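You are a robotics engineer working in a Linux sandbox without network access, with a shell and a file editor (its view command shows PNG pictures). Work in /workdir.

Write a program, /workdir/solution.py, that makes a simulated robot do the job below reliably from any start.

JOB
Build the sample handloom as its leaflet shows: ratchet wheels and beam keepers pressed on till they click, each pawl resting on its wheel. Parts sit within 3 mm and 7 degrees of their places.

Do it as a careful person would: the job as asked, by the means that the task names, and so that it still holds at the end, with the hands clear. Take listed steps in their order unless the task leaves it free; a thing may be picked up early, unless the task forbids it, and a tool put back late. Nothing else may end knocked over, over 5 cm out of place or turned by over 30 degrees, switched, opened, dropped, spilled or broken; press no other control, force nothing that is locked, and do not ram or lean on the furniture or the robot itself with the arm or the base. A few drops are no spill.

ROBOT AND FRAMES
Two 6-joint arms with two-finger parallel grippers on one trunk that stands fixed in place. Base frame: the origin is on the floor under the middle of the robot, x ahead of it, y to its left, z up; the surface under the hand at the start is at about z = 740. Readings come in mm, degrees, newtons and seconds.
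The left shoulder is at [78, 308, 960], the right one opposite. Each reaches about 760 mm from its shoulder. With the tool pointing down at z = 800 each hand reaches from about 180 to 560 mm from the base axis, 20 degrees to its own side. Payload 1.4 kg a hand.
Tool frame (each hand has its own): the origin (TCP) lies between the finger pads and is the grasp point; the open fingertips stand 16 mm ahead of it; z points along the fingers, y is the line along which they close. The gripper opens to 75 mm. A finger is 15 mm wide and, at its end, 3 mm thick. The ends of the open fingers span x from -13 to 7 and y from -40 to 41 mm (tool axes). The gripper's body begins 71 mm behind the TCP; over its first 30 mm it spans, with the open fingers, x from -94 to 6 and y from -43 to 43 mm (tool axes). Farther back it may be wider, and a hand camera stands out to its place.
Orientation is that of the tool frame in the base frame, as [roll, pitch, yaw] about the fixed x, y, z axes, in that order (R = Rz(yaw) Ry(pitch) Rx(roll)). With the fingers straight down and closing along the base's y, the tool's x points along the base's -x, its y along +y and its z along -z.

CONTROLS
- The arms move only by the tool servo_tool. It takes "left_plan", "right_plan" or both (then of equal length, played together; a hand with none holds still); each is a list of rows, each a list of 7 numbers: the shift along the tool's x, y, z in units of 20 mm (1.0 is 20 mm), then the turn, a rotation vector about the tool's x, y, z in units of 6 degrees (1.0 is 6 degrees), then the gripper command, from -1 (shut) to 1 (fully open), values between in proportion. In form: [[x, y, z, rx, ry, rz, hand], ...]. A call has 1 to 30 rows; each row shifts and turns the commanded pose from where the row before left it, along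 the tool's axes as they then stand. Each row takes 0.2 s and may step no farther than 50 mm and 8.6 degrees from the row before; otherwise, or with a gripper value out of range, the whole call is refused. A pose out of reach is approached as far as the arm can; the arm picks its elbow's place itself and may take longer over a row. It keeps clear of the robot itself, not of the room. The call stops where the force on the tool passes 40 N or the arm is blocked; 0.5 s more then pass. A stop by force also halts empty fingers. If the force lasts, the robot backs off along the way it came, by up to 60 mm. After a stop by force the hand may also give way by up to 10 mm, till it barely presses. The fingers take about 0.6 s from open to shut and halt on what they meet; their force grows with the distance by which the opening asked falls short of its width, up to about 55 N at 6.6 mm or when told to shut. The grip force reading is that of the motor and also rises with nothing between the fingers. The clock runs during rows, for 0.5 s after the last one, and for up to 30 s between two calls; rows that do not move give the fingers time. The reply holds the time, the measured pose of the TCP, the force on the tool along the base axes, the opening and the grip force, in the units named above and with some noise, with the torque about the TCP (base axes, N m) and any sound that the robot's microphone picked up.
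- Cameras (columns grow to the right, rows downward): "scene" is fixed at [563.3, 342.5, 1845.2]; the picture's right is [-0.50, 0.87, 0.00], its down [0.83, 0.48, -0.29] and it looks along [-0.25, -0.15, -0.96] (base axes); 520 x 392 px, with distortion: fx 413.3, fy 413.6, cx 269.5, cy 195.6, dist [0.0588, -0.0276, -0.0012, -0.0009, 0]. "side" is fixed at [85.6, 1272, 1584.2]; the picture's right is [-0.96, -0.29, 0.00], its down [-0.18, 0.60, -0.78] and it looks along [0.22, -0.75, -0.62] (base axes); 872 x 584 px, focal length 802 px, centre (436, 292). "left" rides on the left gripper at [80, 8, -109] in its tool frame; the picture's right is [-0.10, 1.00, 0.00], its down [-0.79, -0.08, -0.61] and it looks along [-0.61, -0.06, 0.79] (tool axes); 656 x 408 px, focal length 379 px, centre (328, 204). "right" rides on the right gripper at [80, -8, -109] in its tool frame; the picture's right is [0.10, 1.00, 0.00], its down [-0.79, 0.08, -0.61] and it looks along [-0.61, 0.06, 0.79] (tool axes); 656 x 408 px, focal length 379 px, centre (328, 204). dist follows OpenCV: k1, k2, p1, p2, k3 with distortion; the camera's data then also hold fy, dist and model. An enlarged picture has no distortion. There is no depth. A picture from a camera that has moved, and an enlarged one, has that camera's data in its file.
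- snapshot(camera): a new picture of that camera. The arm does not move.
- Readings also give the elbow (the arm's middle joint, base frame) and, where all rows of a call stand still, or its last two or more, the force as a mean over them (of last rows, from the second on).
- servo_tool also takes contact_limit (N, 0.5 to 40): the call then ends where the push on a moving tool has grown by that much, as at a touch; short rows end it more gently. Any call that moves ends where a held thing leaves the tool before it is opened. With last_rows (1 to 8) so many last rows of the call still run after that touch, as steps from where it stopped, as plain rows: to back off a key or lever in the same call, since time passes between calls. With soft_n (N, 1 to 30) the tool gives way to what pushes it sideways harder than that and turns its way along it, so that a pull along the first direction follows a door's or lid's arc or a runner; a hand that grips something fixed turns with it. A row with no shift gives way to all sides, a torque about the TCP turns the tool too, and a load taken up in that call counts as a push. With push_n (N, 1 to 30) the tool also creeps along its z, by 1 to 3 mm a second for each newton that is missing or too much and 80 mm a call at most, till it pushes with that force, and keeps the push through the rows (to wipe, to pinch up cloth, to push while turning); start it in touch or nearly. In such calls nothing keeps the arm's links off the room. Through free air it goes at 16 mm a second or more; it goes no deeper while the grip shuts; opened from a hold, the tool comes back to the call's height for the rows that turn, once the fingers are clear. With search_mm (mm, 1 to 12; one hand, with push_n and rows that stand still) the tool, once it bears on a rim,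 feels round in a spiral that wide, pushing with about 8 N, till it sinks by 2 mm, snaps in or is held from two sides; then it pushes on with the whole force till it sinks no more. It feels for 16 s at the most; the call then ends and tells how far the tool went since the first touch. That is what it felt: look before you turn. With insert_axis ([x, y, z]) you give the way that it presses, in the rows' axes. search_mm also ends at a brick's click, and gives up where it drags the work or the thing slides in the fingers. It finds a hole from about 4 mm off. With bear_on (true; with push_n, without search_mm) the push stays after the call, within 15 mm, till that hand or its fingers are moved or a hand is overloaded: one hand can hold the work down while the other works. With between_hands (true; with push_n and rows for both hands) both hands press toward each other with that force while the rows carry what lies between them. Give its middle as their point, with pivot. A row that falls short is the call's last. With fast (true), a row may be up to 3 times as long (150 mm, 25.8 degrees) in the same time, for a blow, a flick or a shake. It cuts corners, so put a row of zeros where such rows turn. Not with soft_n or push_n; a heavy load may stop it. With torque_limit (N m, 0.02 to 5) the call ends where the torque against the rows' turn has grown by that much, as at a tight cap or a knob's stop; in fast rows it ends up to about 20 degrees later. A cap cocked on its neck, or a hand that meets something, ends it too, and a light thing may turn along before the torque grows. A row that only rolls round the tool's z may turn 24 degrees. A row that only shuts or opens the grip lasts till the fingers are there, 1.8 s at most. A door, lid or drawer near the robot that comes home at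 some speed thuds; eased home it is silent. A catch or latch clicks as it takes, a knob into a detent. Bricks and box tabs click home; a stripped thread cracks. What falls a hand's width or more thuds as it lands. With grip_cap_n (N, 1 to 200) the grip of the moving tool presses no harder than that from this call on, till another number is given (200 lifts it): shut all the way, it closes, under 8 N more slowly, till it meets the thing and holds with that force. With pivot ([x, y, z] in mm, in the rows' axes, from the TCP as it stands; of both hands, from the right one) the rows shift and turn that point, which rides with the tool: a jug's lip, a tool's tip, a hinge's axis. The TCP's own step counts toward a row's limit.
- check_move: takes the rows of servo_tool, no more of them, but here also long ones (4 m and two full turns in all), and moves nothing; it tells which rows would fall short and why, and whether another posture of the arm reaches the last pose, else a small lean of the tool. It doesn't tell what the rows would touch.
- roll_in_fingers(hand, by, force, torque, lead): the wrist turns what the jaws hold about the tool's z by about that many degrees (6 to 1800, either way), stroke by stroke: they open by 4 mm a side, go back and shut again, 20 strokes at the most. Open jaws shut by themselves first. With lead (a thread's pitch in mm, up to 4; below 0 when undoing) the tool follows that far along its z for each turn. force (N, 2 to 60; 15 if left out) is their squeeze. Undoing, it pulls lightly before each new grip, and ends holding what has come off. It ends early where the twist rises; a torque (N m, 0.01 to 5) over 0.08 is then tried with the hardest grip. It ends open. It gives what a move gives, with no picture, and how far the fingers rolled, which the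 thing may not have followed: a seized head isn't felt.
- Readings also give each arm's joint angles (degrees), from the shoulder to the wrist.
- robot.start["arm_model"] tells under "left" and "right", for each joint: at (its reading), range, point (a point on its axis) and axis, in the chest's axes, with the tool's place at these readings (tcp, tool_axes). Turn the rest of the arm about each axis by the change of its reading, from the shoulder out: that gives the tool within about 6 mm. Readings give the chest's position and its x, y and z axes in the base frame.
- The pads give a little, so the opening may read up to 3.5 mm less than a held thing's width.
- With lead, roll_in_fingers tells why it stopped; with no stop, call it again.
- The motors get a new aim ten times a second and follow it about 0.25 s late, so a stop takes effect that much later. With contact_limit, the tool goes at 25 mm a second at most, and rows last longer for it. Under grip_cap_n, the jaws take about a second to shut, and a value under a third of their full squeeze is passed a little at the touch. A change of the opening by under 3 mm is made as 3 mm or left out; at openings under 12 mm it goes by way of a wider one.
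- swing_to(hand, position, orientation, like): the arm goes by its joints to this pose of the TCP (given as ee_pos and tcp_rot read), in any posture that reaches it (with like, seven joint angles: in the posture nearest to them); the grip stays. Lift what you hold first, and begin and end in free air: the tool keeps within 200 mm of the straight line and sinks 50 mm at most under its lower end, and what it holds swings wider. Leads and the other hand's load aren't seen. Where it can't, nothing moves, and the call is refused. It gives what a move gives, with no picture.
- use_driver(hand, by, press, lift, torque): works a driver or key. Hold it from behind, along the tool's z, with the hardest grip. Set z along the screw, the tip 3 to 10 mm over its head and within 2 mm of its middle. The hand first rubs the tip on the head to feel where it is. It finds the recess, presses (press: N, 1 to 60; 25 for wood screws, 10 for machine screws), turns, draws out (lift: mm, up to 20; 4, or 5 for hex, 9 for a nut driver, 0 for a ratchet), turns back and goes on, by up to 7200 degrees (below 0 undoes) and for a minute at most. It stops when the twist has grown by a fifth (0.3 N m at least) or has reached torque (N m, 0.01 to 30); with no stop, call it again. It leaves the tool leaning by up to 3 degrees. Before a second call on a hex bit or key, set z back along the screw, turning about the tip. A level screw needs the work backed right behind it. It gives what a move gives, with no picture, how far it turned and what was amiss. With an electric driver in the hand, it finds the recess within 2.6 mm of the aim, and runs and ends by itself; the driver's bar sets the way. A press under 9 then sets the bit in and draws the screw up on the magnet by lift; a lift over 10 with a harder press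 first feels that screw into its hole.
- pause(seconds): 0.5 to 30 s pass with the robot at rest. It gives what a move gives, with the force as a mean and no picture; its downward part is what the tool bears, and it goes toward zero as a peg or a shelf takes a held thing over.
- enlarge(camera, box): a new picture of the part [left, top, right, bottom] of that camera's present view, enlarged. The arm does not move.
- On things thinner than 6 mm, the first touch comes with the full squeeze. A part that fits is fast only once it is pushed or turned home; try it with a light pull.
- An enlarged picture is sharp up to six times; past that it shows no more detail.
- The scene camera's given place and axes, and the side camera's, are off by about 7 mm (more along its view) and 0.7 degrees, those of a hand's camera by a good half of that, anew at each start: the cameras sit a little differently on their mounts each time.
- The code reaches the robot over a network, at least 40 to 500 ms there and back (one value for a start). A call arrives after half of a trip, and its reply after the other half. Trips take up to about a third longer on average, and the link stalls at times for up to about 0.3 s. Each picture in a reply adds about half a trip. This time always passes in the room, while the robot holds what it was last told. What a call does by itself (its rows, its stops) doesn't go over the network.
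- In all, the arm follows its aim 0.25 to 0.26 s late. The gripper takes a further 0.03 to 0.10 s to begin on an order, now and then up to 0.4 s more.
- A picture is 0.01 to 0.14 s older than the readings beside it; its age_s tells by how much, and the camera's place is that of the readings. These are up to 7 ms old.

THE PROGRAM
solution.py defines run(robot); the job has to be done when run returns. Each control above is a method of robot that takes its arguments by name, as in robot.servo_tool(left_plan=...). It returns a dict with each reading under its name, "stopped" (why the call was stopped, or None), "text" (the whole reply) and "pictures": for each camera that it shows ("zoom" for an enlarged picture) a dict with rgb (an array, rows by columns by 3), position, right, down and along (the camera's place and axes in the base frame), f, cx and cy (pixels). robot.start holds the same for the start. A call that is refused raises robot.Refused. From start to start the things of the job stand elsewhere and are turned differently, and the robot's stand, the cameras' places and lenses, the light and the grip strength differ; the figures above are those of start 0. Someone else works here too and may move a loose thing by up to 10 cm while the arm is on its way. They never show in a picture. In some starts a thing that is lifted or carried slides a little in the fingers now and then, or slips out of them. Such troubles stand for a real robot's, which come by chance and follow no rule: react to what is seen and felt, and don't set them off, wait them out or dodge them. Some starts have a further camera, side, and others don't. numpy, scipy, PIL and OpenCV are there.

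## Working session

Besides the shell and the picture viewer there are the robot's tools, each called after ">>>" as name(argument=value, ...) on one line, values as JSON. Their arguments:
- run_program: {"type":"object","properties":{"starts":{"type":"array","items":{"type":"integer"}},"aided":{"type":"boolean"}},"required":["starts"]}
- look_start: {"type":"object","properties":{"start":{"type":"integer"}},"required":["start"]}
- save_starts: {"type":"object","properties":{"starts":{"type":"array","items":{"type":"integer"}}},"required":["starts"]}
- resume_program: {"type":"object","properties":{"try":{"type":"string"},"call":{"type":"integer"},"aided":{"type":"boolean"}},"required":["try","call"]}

Start 0 reads:
clock: 0.0
left_ee_pos: [290.8, 423.1, 961.3]
left_tcp_rot: [179.6, 0.1, -179.9]
left_contact_force: [0.8, 0.8, -0.7]
left_moment: [-0.01, 0.01, -0.02]
left_opening: 75.0
left_grip_force: 0.0
left_joint angles: [-24.0, 6.2, 0.0, 102.3, 71.3, 90.3, -23.8]
left_elbow: [105.1, 319.9, 1222.1]
right_ee_pos: [324.1, -221.9, 961.5]
right_tcp_rot: [180.0, -0.7, 179.9]
right_contact_force: [-0.3, -1.1, -0.2]
right_moment: [0.01, -0.01, 0.01]
right_opening: 75.0
right_grip_force: 0.1
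right_joint angles: [14.1, 10.8, 0.0, 97.1, 72.8, 89.9, 14.2]
right_elbow: [127.1, -282.9, 1219.1]
chest position: [-0.0, 0.2, 960.0]
chest axes: [[1.0, 0.0, 0.0], [0.0, 1.0, 0.0], [0.0, 0.0, 1.0]]
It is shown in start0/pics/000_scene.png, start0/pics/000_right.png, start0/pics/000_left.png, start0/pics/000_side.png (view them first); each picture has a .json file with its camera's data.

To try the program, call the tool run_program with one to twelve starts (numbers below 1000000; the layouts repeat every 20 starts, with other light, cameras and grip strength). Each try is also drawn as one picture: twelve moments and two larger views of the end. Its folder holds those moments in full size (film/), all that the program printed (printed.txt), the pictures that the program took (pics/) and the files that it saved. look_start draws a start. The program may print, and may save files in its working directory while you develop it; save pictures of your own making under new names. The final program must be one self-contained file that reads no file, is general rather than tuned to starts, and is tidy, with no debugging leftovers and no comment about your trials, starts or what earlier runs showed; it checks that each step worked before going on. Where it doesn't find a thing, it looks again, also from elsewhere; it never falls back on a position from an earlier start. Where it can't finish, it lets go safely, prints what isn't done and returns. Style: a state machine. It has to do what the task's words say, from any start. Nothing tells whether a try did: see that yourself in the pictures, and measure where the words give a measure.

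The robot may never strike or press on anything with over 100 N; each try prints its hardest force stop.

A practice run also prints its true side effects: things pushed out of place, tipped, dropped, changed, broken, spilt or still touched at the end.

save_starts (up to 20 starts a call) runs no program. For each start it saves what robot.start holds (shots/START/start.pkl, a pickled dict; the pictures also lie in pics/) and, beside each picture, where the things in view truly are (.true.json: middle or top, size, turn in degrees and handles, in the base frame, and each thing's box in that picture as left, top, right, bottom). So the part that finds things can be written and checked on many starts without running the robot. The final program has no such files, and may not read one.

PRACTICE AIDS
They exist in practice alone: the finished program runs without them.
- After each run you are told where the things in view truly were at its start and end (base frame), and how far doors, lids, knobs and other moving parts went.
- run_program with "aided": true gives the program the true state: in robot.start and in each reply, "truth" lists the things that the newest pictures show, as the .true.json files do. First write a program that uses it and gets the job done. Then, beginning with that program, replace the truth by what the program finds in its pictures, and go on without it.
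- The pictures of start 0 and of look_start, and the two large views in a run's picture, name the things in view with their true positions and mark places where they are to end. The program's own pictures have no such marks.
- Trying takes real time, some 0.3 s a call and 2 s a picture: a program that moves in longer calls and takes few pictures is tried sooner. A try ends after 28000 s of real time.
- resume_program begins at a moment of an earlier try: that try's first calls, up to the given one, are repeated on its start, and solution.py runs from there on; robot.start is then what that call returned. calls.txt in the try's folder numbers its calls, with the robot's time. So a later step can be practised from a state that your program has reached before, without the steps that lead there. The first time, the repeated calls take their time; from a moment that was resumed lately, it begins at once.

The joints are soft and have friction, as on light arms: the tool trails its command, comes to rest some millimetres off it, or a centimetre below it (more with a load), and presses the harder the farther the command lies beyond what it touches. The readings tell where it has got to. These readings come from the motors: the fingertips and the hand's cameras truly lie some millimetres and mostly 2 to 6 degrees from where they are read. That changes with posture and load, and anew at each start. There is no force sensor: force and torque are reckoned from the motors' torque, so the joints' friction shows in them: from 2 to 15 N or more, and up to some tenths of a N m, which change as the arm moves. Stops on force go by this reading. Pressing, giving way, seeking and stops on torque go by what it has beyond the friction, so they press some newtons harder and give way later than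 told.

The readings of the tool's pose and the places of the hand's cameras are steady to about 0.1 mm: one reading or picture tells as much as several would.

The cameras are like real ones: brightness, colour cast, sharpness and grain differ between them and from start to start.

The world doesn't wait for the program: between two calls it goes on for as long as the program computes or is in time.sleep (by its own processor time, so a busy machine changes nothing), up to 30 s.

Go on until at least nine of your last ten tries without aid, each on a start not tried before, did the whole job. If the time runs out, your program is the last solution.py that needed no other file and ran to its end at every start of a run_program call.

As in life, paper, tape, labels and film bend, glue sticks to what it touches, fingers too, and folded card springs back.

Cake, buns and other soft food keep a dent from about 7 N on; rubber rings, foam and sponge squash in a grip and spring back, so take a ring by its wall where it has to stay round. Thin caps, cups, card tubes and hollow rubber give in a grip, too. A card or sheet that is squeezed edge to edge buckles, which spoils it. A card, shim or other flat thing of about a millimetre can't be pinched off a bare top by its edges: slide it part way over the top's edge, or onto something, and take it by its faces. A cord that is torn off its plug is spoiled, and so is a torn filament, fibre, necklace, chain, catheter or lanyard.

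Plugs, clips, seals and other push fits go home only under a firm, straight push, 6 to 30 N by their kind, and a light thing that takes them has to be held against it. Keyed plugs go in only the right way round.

```bash
cd /workdir; ls -laR . | head -50; nproc; free -g; python3 -c "import cv2, scipy, numpy; print(cv2.__version__, scipy.__version__, numpy.__version__)"
```

```text
.:
total 16
drwxr-xr-x  4 agent agent 4096 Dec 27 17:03 .
drwxr-xr-x 22 root  root  4096 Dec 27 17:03 ..
drwxr-xr-x  2 agent agent 4096 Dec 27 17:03 pics
drwxr-xr-x  3 agent agent 4096 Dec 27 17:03 start0

./pics:
total 8
drwxr-xr-x 2 agent agent 4096 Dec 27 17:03 .
drwxr-xr-x 4 agent agent 4096 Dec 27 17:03 ..

./start0:
total 12
drwxr-xr-x 3 agent agent 4096 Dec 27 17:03 .
drwxr-xr-x 4 agent agent 4096 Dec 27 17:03 ..
drwxr-xr-x 2 agent agent 4096 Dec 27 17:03 pics

./start0/pics:
total 1908
drwxr-xr-x 2 agent agent   4096 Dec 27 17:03 .
drwxr-xr-x 3 agent agent   4096 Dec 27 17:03 ..
-rw-r--r-- 1 agent agent    196 Jan  1  1970 000_left.json
-rw-r--r-- 1 agent agent 405871 Jan  1  1970 000_left.png
-rw-r--r-- 1 agent agent    196 Jan  1  1970 000_right.json
-rw-r--r-- 1 agent agent 389340 Jan  1  1970 000_right.png
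-rw-r--r-- 1 agent agent    275 Jan  1  1970 000_scene.json
-rw-r--r-- 1 agent agent 324765 Jan  1  1970 000_scene.png
-rw-r--r-- 1 agent agent    196 Jan  1  1970 000_side.json
-rw-r--r-- 1 agent agent 796661 Jan  1  1970 000_side.png
2
               total        used        free      shared  buff/cache   available
Mem:               3           0           3           0           0           3
Swap:              0           0           0
4.12.0 1.16.1 2.3.5
```

View /workdir/start0/pics/000_scene.png

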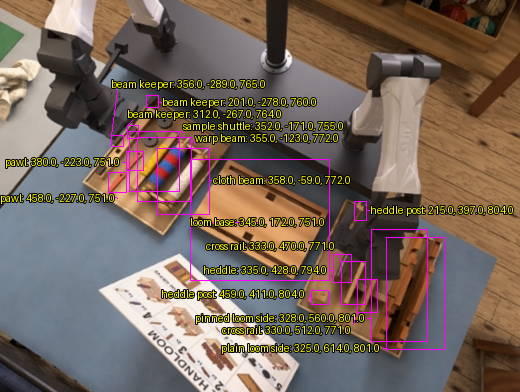

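View /workdir/start0/pics/000_right.png

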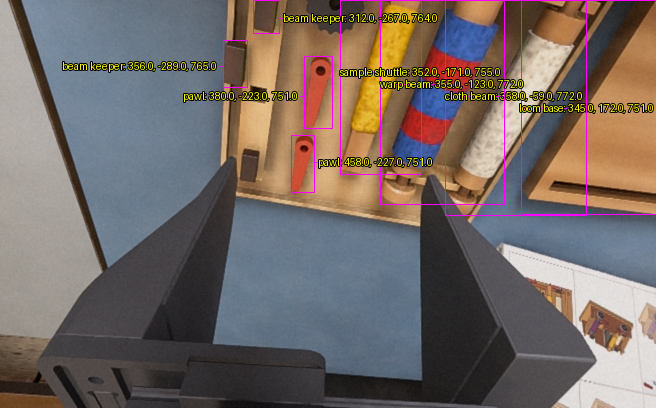

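View /workdir/start0/pics/000_left.png

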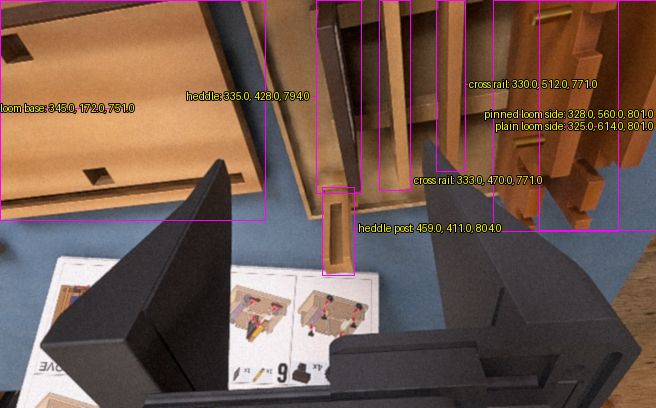

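View /workdir/start0/pics/000_side.png

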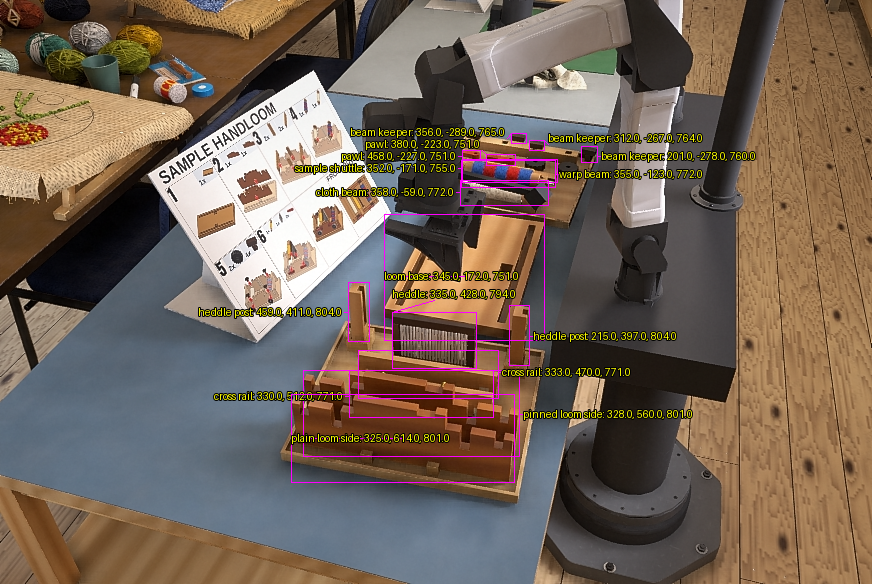

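>>> save_starts(starts=[0,1,2,3,4,5,6,7,8,9,10,11,12,13,14,15,16,17,18,19])

```text
shots/0: start.pkl, pics/000_scene.true.json, pics/000_right.true.json, pics/000_left.true.json, pics/000_side.true.json
shots/1: start.pkl, pics/000_scene.true.json, pics/000_right.true.json, pics/000_left.true.json, pics/000_side.true.json
shots/2: start.pkl, pics/000_scene.true.json, pics/000_right.true.json, pics/000_left.true.json, pics/000_side.true.json
shots/3: start.pkl, pics/000_scene.true.json, pics/000_right.true.json, pics/000_left.true.json, pics/000_side.true.json
shots/4: start.pkl, pics/000_scene.true.json, pics/000_right.true.json, pics/000_left.true.json, pics/000_side.true.json
shots/5: start.pkl, pics/000_scene.true.json, pics/000_right.true.json, pics/000_left.true.json, pics/000_side.true.json
shots/6: start.pkl, pics/000_scene.true.json, pics/000_right.true.json, pics/000_left.true.json, pics/000_side.true.json
shots/7: start.pkl, pics/000_scene.true.json, pics/000_right.true.json, pics/000_left.true.json, pics/000_side.true.json
shots/8: start.pkl, pics/000_scene.true.json, pics/000_right.true.json, pics/000_left.true.json, pics/000_side.true.json
shots/9: start.pkl, pics/000_scene.true.json, pics/000_right.true.json, pics/000_left.true.json, pics/000_side.true.json
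shots/10: start.pkl, pics/000_scene.true.json, pics/000_right.true.json, pics/000_left.true.json, pics/000_side.true.json
shots/11: start.pkl, pics/000_scene.true.json, pics/000_right.true.json, pics/000_left.true.json, pics/000_side.true.json
shots/12: start.pkl, pics/000_scene.true.json, pics/000_right.true.json, pics/000_left.true.json, pics/000_side.true.json
shots/13: start.pkl, pics/000_scene.true.json, pics/000_right.true.json, pics/000_left.true.json, pics/000_side.true.json
shots/14: start.pkl, pics/000_scene.true.json, pics/000_right.true.json, pics/000_left.true.json, pics/000_side.true.json
shots/15: start.pkl, pics/000_scene.true.json, pics/000_right.true.json, pics/000_left.true.json, pics/000_side.true.json
shots/16: start.pkl, pics/000_scene.true.json, pics/000_right.true.json, pics/000_left.true.json, pics/000_side.true.json
shots/17: start.pkl, pics/000_scene.true.json, pics/000_right.true.json, pics/000_left.true.json, pics/000_side.true.json
shots/18: start.pkl, pics/000_scene.true.json, pics/000_right.true.json, pics/000_left.true.json, pics/000_side.true.json
shots/19: start.pkl, pics/000_scene.true.json, pics/000_right.true.json, pics/000_left.true.json, pics/000_side.true.json
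```

```bash
cd /workdir; cat start0/pics/*.json; ls -R shots | head -40
```

```text
{"position": [211.5, 429.7, 1070.1], "right": [0.0969, 0.9953, 0.0094], "down": [0.7864, -0.0824, 0.6122], "along": [0.6101, -0.052, -0.7906], "f": 379.4, "cx": 328.0, "cy": 204.0, "age_s": 0.131}{"position": [246.3, -229.9, 1072.1], "right": [-0.0943, 0.9956, 0.0028], "down": [0.7954, 0.0736, 0.6016], "along": [0.5987, 0.059, -0.7988], "f": 379.4, "cx": 328.0, "cy": 204.0, "age_s": 0.118}{"position": [563.3, 342.5, 1845.2], "right": [-0.5012, 0.8653, 0.0], "down": [0.8278, 0.4795, -0.2913], "along": [-0.2521, -0.146, -0.9566], "f": 413.3, "cx": 269.5, "cy": 195.6, "fy": 413.6, "dist": [0.0588, -0.0276, -0.0012, -0.0009, 0], "model": "radial", "age_s": 0.118}{"position": [85.6, 1272.0, 1584.2], "right": [-0.9583, -0.2859, 0.0], "down": [-0.1783, 0.5977, -0.7816], "along": [0.2235, -0.749, -0.6237], "f": 802.3, "cx": 436.0, "cy": 292.0, "age_s": 0.116}shots:
0
1
10
11
12
13
14
15
16
17
18
19
2
3
4
5
6
7
8
9

shots/0:
pics
start.pkl

shots/0/pics:
000_left.json
000_left.png
000_left.true.json
000_right.json
000_right.png
000_right.true.json
000_scene.json
000_scene.png
000_scene.true.json
000_side.json
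000_side.png
000_side.true.json
```

```bash
cd /workdir; cat shots/0/pics/000_scene.true.json; echo; cat shots/0/pics/000_side.true.json; echo; python3 -c "
import pickle
d=pickle.load(open('shots/0/start.pkl','rb'))
for k,v in d.items():
    if k=='pictures':
        for c,p in v.items(): print(c,{a:(b.shape if a=='rgb' else b) for a,b in p.items()})
    else: print(k,repr(v))
"; for i in $(seq 0 19); do ls shots/$i/pics | grep -c side; done | tr '\n' ' '
```

```text
{"time_s": 0.0, "things": [{"name": "loom base", "centre": [345.0, 172.0, 751.0], "size": [320.0, 210.0, 22.0], "yaw": -89.0, "tilt": 0, "foot_top_z": [740.0, 762.0], "box": [190, 159, 329, 280]}, {"name": "pinned loom side", "centre": [328.0, 560.0, 801.0], "size": [290.0, 32.0, 105.0], "yaw": 3.0, "tilt": 0, "foot_top_z": [749.0, 854.0], "box": [371, 229, 427, 341]}, {"name": "cross rail", "centre": [330.0, 512.0, 771.0], "size": [206.0, 10.0, 44.0], "yaw": 3.0, "tilt": 0, "foot_top_z": [749.0, 793.0], "box": [357, 279, 377, 312]}, {"name": "cloth beam", "centre": [358.0, -59.0, 772.0], "size": [33.0, 33.0, 217.0], "yaw": -93.0, "tilt": 90, "foot_top_z": [755.0, 789.0], "box": [157, 148, 209, 214]}, {"name": "pawl", "centre": [380.0, -223.0, 751.0], "size": [64.0, 18.0, 10.0], "yaw": -3.0, "tilt": 0, "foot_top_z": [746.0, 756.0], "box": [126, 151, 143, 170]}, {"name": "heddle post", "centre": [215.0, 397.0, 804.0], "size": [24.0, 20.0, 110.0], "yaw": -87.0, "tilt": 0, "foot_top_z": [749.0, 859.0], "box": [354, 201, 366, 220]}, {"name": "plain loom side", "centre": [325.0, 614.0, 801.0], "size": [290.0, 12.0, 105.0], "yaw": 3.0, "tilt": 0, "foot_top_z": [749.0, 854.0], "box": [386, 237, 444, 349]}, {"name": "cross rail", "centre": [333.0, 470.0, 771.0], "size": [206.0, 10.0, 44.0], "yaw": 3.0, "tilt": 0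, "foot_top_z": [749.0, 793.0], "box": [341, 261, 365, 304]}, {"name": "warp beam", "centre": [355.0, -123.0, 772.0], "size": [39.0, 39.0, 217.0], "yaw": -93.0, "tilt": 90, "foot_top_z": [752.0, 792.0], "box": [137, 137, 191, 201]}, {"name": "pawl", "centre": [458.0, -227.0, 751.0], "size": [64.0, 18.0, 10.0], "yaw": -3.0, "tilt": 0, "foot_top_z": [746.0, 756.0], "box": [108, 172, 126, 192]}, {"name": "heddle post", "centre": [459.0, 411.0, 804.0], "size": [24.0, 20.0, 110.0], "yaw": -87.0, "tilt": 0, "foot_top_z": [749.0, 859.0], "box": [311, 290, 328, 304]}, {"name": "heddle", "centre": [335.0, 428.0, 794.0], "size": [123.0, 10.0, 90.0], "yaw": 3.0, "tilt": 0, "foot_top_z": [749.0, 839.0], "box": [333, 254, 351, 282]}, {"name": "sample shuttle", "centre": [352.0, -171.0, 755.0], "size": [27.0, 200.0, 19.0], "yaw": -93.0, "tilt": 0, "foot_top_z": [746.0, 765.0], "box": [129, 131, 179, 191]}, {"name": "beam keeper", "centre": [201.0, -278.0, 760.0], "size": [30.0, 15.0, 29.0], "yaw": 171.0, "tilt": 0, "foot_top_z": [746.0, 775.0], "box": [146, 95, 158, 107]}, {"name": "beam keeper", "centre": [312.0, -267.0, 764.0], "size": [30.0, 15.0, 29.0], "yaw": -3.0, "tilt": 0, "foot_top_z": [750.0, 779.0], "box": [127, 125, 138, 138]}, {"name": "beam keeper", "centre": [356.0, -289.0, 765.0], "size": [30.0, 15.0, 29.0], "yaw": -3.0, "tilt": 1, "foot_top_z": [750.0, 779.0], "box": [111, 135, 123, 146]}]}
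{"time_s": 0.0, "things": [{"name": "loom base", "centre": [345.0, 172.0, 751.0], "size": [320.0, 210.0, 22.0], "yaw": -89.0, "tilt": 0, "foot_top_z": [740.0, 762.0], "box": [384, 214, 544, 340]}, {"name": "pinned loom side", "centre": [328.0, 560.0, 801.0], "size": [290.0, 32.0, 105.0], "yaw": 3.0, "tilt": 0, "foot_top_z": [749.0, 854.0], "box": [303, 370, 519, 456]}, {"name": "cross rail", "centre": [330.0, 512.0, 771.0], "size": [206.0, 10.0, 44.0], "yaw": 3.0, "tilt": 0, "foot_top_z": [749.0, 793.0], "box": [349, 370, 493, 417]}, {"name": "cloth beam", "centre": [358.0, -59.0, 772.0], "size": [33.0, 33.0, 217.0], "yaw": -93.0, "tilt": 90, "foot_top_z": [755.0, 789.0], "box": [460, 180, 548, 205]}, {"name": "pawl", "centre": [380.0, -223.0, 751.0], "size": [64.0, 18.0, 10.0], "yaw": -3.0, "tilt": 0, "foot_top_z": [746.0, 756.0], "box": [486, 154, 515, 165]}, {"name": "heddle post", "centre": [215.0, 397.0, 804.0], "size": [24.0, 20.0, 110.0], "yaw": -87.0, "tilt": 0, "foot_top_z": [749.0, 859.0], "box": [509, 305, 529, 365]}, {"name": "plain loom side", "centre": [325.0, 614.0, 801.0], "size": [290.0, 12.0, 105.0], "yaw": 3.0, "tilt": 0, "foot_top_z": [749.0, 854.0], "box": [291, 394, 514, 482]}, {"name": "cross rail", "centre": [333.0, 470.0, 771.0], "size": [206.0, 10.0, 44.0], "yaw": 3.0, "tilt": 0, "foot_top_z": [749.0, 793.0], "box": [358, 350, 498, 398]}, {"name": "warp beam", "centre": [355.0, -123.0, 772.0], "size": [39.0, 39.0, 217.0], "yaw": -93.0, "tilt": 90, "foot_top_z": [752.0, 792.0], "box": [461, 160, 555, 187]}, {"name": "pawl", "centre": [458.0, -227.0, 751.0], "size": [64.0, 18.0, 10.0], "yaw": -3.0, "tilt": 0, "foot_top_z": [746.0, 756.0], "box": [462, 150, 480, 159]}, {"name": "heddle post", "centre": [459.0, 411.0, 804.0], "size": [24.0, 20.0, 110.0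], "yaw": -87.0, "tilt": 0, "foot_top_z": [749.0, 859.0], "box": [348, 282, 369, 341]}, {"name": "heddle", "centre": [335.0, 428.0, 794.0], "size": [123.0, 10.0, 90.0], "yaw": 3.0, "tilt": 0, "foot_top_z": [749.0, 839.0], "box": [392, 312, 476, 368]}, {"name": "sample shuttle", "centre": [352.0, -171.0, 755.0], "size": [27.0, 200.0, 19.0], "yaw": -93.0, "tilt": 0, "foot_top_z": [746.0, 765.0], "box": [462, 159, 557, 182]}, {"name": "beam keeper", "centre": [201.0, -278.0, 760.0], "size": [30.0, 15.0, 29.0], "yaw": 171.0, "tilt": 0, "foot_top_z": [746.0, 775.0], "box": [581, 146, 597, 162]}, {"name": "beam keeper", "centre": [312.0, -267.0, 764.0], "size": [30.0, 15.0, 29.0], "yaw": -3.0, "tilt": 0, "foot_top_z": [750.0, 779.0], "box": [529, 140, 544, 150]}, {"name": "beam keeper", "centre": [356.0, -289.0, 765.0], "size": [30.0, 15.0, 29.0], "yaw": -3.0, "tilt": 1, "foot_top_z": [750.0, 779.0], "box": [511, 133, 526, 143]}]}
stopped None
text 'clock: 0.0\nleft_ee_pos: [290.8, 423.1, 961.3]\nleft_tcp_rot: [179.6, 0.1, -179.9]\nleft_contact_force: [0.8, 0.8, -0.7]\nleft_moment: [-0.01, 0.01, -0.02]\nleft_opening: 75.0\nleft_grip_force: 0.0\nleft_joint angles: [-24.0, 6.2, 0.0, 102.3, 71.3, 90.3, -23.8]\nleft_elbow: [105.1, 319.9, 1222.1]\nright_ee_pos: [324.1, -221.9, 961.5]\nright_tcp_rot: [180.0, -0.7, 179.9]\nright_contact_force: [-0.3, -1.1, -0.2]\nright_moment: [0.01, -0.01, 0.01]\nright_opening: 75.0\nright_grip_force: 0.1\nright_joint angles: [14.1, 10.8, 0.0, 97.1, 72.8, 89.9, 14.2]\nright_elbow: [127.1, -282.9, 1219.1]\nchest position: [-0.0, 0.2, 960.0]\nchest axes: [[1.0, 0.0, 0.0], [0.0, 1.0, 0.0], [0.0, 0.0, 1.0]]'
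clock 0.0
left_ee_pos [290.8, 423.1, 961.3]
left_tcp_rot [179.6, 0.1, -179.9]
left_contact_force [0.8, 0.8, -0.7]
left_moment [-0.01, 0.01, -0.02]
left_opening 75.0
left_grip_force 0.0
left_joint angles [-24.0, 6.2, 0.0, 102.3, 71.3, 90.3, -23.8]
left_elbow [105.1, 319.9, 1222.1]
right_ee_pos [324.1, -221.9, 961.5]
right_tcp_rot [180.0, -0.7, 179.9]
right_contact_force [-0.3, -1.1, -0.2]
right_moment [0.01, -0.01, 0.01]
right_opening 75.0
right_grip_force 0.1
right_joint angles [14.1, 10.8, 0.0, 97.1, 72.8, 89.9, 14.2]
right_elbow [127.1, -282.9, 1219.1]
chest position [-0.0, 0.2, 960.0]
chest axes [[1.0, 0.0, 0.0], [0.0, 1.0, 0.0], [0.0, 0.0, 1.0]]
scene {'position': array([ 563.3,  342.5, 1845.2]), 'right': array([-0.5012,  0.8653,  0.    ]), 'down': array([ 0.8278,  0.4795, -0.2913]), 'along': array([-0.2521, -0.146 , -0.9566]), 'f': 413.3, 'cx': 269.5, 'cy': 195.6, 'fy': 413.6, 'dist': array([ 0.0588, -0.0276, -0.0012, -0.0009,  0.    ]), 'model': 'radial', 'age_s': 0.118, 'rgb': (392, 520, 3)}
right {'position': array([ 246.3, -229.9, 1072.1]), 'right': array([-0.0943,  0.9956,  0.0028]), 'down': array([0.7954, 0.0736, 0.6016]), 'along': array([ 0.5987,  0.059 , -0.7988]), 'f': 379.4, 'cx': 328.0, 'cy': 204.0, 'age_s': 0.118, 'rgb': (408, 656, 3)}
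left {'position': array([ 211.5,  429.7, 1070.1]), 'right': array([0.0969, 0.9953, 0.0094]), 'down': array([ 0.7864, -0.0824,  0.6122]), 'along': array([ 0.6101, -0.052 , -0.7906]), 'f': 379.4, 'cx': 328.0, 'cy': 204.0, 'age_s': 0.131, 'rgb': (408, 656, 3)}
side {'position': array([  85.6, 1272. , 1584.2]), 'right': array([-0.9583, -0.2859,  0.    ]), 'down': array([-0.1783,  0.5977, -0.7816]), 'along': array([ 0.2235, -0.749 , -0.6237]), 'f': 802.3, 'cx': 436.0, 'cy': 292.0, 'age_s': 0.116, 'rgb': (584, 872, 3)}
arm_model {'left': {'at': [-23.97, 6.24, 0.0, 102.25, 71.27, 90.33, -23.83], 'range': [[-148.0, 173.0], [-88.0, 118.0], [0.0, 0.0], [2.0, 175.0], [-88.0, 88.0], [2.0, 178.0], [-118.0, 118.0]], 'point': [[60.0, 300.0, -40.9], [78.3, 308.1, 0.0], [78.3, 308.1, 0.0], [104.5, 319.8, 262.4], [334.2, 421.9, 241.6], [370.6, 438.1, 167.8], [334.5, 422.3, 132.3]], 'axis': [[0.0, 0.0, -1.0], [-0.4063, 0.9137, 0.0], [0.0, 0.0, 0.0], [-0.4063, 0.9137, 0.0], [-0.4063, 0.9137, 0.0], [0.9137, 0.4063, 0.0041], [-0.0014, -0.0069, 1.0]], 'slides': [False, False, False, False, False, False, False], 'tcp': [290.7, 423.1, 1.3], 'tool_axes': [[-1.0, -0.0025, -0.0014], [-0.0025, 1.0, 0.0069], [0.0014, 0.0069, -1.0]]}, 'right': {'at': [14.13, 10.81, 0.0, 97.08, 72.83, 89.86, 14.22], 'range': [[-148.0, 173.0], [-88.0, 118.0], [0.0, 0.0], [2.0, 175.0], [-88.0, 88.0], [2.0, 178.0], [-118.0, 118.0]], 'point': [[60.0, -300.0, -40.9], [79.4, -295.1, 0.0], [79.4, -295.1, 0.0], [127.4, -283.0, 259.3], [371.4, -221.6, 241.1], [408.8, -212.2, 166.7], [370.0, -221.9, 131.9]], 'axis': [[0.0, 0.0, 1.0], [-0.2442, 0.9697, 0.0], [0.0, 0.0, 0.0], [-0.2442, 0.9697, 0.0], [-0.2442, 0.9697, 0.0], [-0.9697, -0.2441, 0.0126], [-0.0128, -0.0008, -0.9999]], 'slides': [False, False, False, False, False, False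, False], 'tcp': [324.4, -221.9, 1.4], 'tool_axes': [[-0.9999, 0.0015, 0.0128], [0.0015, 1.0, -0.0008], [-0.0128, -0.0008, -0.9999]]}}
3 3 3 3 3 3 3 3 3 3 3 3 3 3 3 3 3 3 3 3 
```

View /workdir/shots/0/pics/000_side.png

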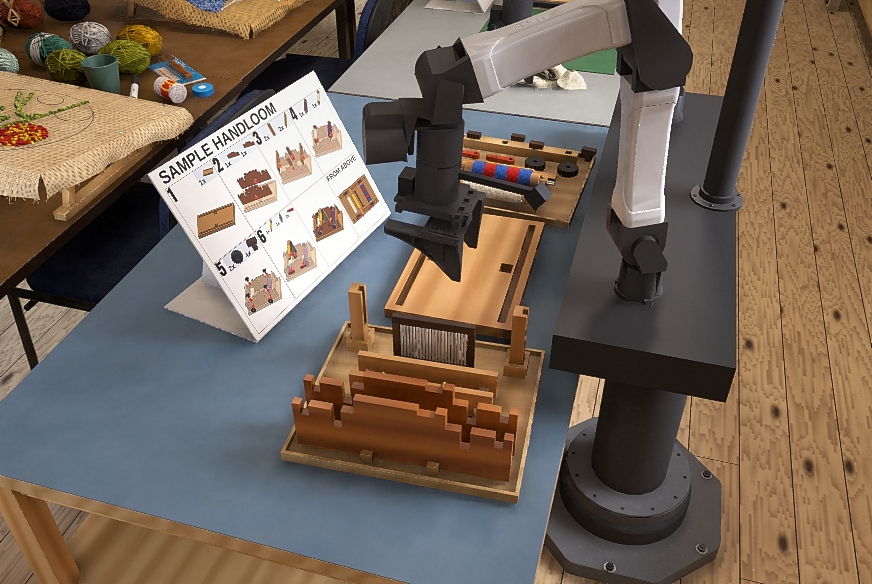

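View /workdir/shots/0/pics/000_scene.png

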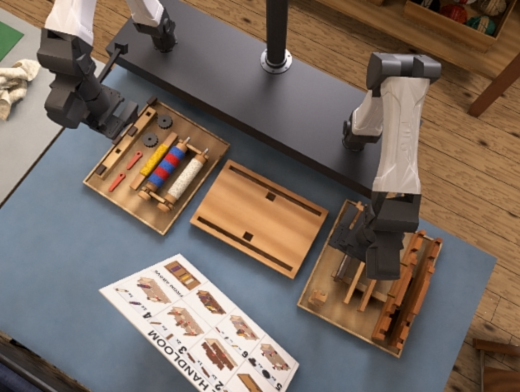

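```bash
cd /workdir; mkdir -p v; python3 -c "
import cv2,numpy as np
for k in range(2):
    ims=[cv2.imread(f'shots/{i}/pics/000_scene.png') for i in range(k*10,k*10+10)]
    print([im.shape for im in ims])
    ims=[cv2.resize(im,(520,392)) for im in ims]+[np.zeros((392,520,3),np.uint8)]*2
    cv2.imwrite(f'v/scenes{k}.png',np.vstack([np.hstack(ims[r*3:r*3+3]) for r in range(4)]))
"
python3 -c "
import json,pickle
for i in range(20):
    d=pickle.load(open(f'shots/{i}/start.pkl','rb'))
    print(i,d['left_ee_pos'],d['right_ee_pos'],d['chest position'],{c:(p['rgb'].shape[:2],p['f'],list(p['position'].round())) for c,p in d['pictures'].items() if c in('scene','side')})
"|sed 's/np.float64//g'
```

```text
[(392, 520, 3), (392, 520, 3), (392, 520, 3), (392, 520, 3), (392, 520, 3), (392, 520, 3), (392, 520, 3), (392, 520, 3), (392, 520, 3), (392, 520, 3)]
[(392, 520, 3), (392, 520, 3), (392, 520, 3), (392, 520, 3), (392, 520, 3), (392, 520, 3), (392, 520, 3), (392, 520, 3), (392, 520, 3), (392, 520, 3)]
0 [290.8, 423.1, 961.3] [324.1, -221.9, 961.5] [-0.0, 0.2, 960.0] {'scene': ((392, 520), 413.3, [(563.0), (342.0), (1845.0)]), 'side': ((584, 872), 802.3, [(86.0), (1272.0), (1584.0)])}
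1 [288.7, 421.5, 959.5] [315.9, -236.4, 1017.4] [-0.1, -0.1, 960.2] {'scene': ((392, 520), 528.5, [(51.0), (357.0), (2159.0)]), 'side': ((584, 872), 689.0, [(990.0), (579.0), (1507.0)])}
2 [298.0, 400.3, 960.1] [320.4, -230.6, 961.5] [0.1, 0.1, 960.1] {'scene': ((392, 520), 439.9, [(222.0), (234.0), (1848.0)]), 'side': ((584, 872), 765.2, [(1121.0), (569.0), (1407.0)])}
3 [255.7, 470.0, 961.8] [317.6, -107.9, 963.0] [-0.1, 0.1, 960.1] {'scene': ((392, 520), 469.9, [(333.0), (531.0), (2224.0)]), 'side': ((584, 872), 802.3, [(-94.0), (893.0), (2009.0)])}
4 [277.1, 445.7, 959.9] [337.4, -204.3, 961.4] [-0.1, -0.0, 959.9] {'scene': ((392, 520), 366.6, [(445.0), (122.0), (1860.0)]), 'side': ((584, 872), 802.3, [(-147.0), (-959.0), (2027.0)])}
5 [239.6, 486.2, 1022.0] [321.0, -87.3, 960.7] [-0.2, 0.0, 960.0] {'scene': ((392, 520), 528.5, [(65.0), (650.0), (2101.0)]), 'side': ((584, 872), 715.0, [(1054.0), (387.0), (1601.0)])}
6 [284.4, 567.6, 961.7] [284.7, -424.6, 958.6] [0.1, 0.0, 959.9] {'scene': ((392, 520), 490.7, [(-122.0), (249.0), (2245.0)]), 'side': ((584, 872), 802.3, [(1038.0), (-321.0), (1539.0)])}
7 [258.3, 473.0, 961.3] [351.8, -175.4, 961.9] [0.0, 0.1, 960.1] {'scene': ((392, 520), 528.5, [(-34.0), (453.0), (2133.0)]), 'side': ((584, 872), 756.3, [(1015.0), (518.0), (1515.0)])}
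8 [276.4, 439.5, 961.8] [282.8, -177.6, 997.8] [0.0, 0.0, 959.9] {'scene': ((392, 520), 528.5, [(-86.0), (453.0), (2116.0)]), 'side': ((584, 872), 714.2, [(964.0), (-52.0), (1626.0)])}
9 [271.9, 448.7, 960.1] [343.5, -194.1, 961.4] [0.1, -0.1, 960.0] {'scene': ((392, 520), 380.5, [(448.0), (117.0), (1852.0)]), 'side': ((584, 872), 802.3, [(-503.0), (-1199.0), (2320.0)])}
10 [254.5, 476.0, 961.5] [319.3, -94.5, 961.2] [0.2, 0.1, 960.0] {'scene': ((392, 520), 355.9, [(287.0), (320.0), (1860.0)]), 'side': ((584, 872), 718.9, [(-80.0), (1024.0), (1287.0)])}
11 [264.4, 458.1, 961.0] [297.6, -149.7, 1011.2] [-0.1, -0.2, 960.0] {'scene': ((392, 520), 356.9, [(620.0), (343.0), (1868.0)]), 'side': ((584, 872), 802.3, [(-69.0), (1236.0), (1560.0)])}
12 [253.3, 472.8, 960.8] [268.1, -451.1, 988.1] [-0.1, -0.1, 959.9] {'scene': ((392, 520), 512.1, [(-60.0), (299.0), (2258.0)]), 'side': ((584, 872), 802.3, [(1041.0), (477.0), (1616.0)])}
13 [283.2, 429.3, 961.1] [233.9, -491.1, 989.1] [0.1, 0.1, 959.9] {'scene': ((392, 520), 519.1, [(43.0), (-76.0), (1884.0)]), 'side': ((584, 872), 783.4, [(1198.0), (112.0), (1628.0)])}
14 [259.9, 467.3, 993.5] [265.1, -459.1, 961.2] [-0.2, 0.0, 960.1] {'scene': ((392, 520), 359.8, [(580.0), (182.0), (1985.0)]), 'side': ((584, 872), 506.9, [(296.0), (900.0), (1663.0)])}
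15 [246.5, 481.5, 961.0] [312.2, -119.0, 961.4] [0.1, 0.1, 959.9] {'scene': ((392, 520), 413.6, [(97.0), (357.0), (1824.0)]), 'side': ((584, 872), 776.6, [(913.0), (455.0), (1636.0)])}
16 [272.5, 444.4, 960.4] [248.3, -478.7, 961.3] [-0.1, -0.0, 960.1] {'scene': ((392, 520), 434.4, [(524.0), (-18.0), (1976.0)]), 'side': ((584, 872), 802.3, [(-90.0), (1526.0), (1858.0)])}
17 [254.2, 470.8, 961.0] [267.5, -452.1, 1004.1] [0.1, 0.2, 960.0] {'scene': ((392, 520), 368.6, [(46.0), (248.0), (1954.0)]), 'side': ((584, 872), 802.3, [(938.0), (433.0), (1747.0)])}
18 [275.5, 574.2, 960.8] [269.2, -43.1, 961.6] [0.1, 0.1, 959.9] {'scene': ((392, 520), 375.3, [(132.0), (603.0), (1815.0)]), 'side': ((584, 872), 715.1, [(941.0), (864.0), (1400.0)])}
19 [295.8, 410.6, 959.0] [318.1, -232.8, 961.6] [-0.2, -0.0, 959.9] {'scene': ((392, 520), 528.5, [(-59.0), (505.0), (2105.0)]), 'side': ((584, 872), 704.4, [(1040.0), (270.0), (1520.0)])}
```

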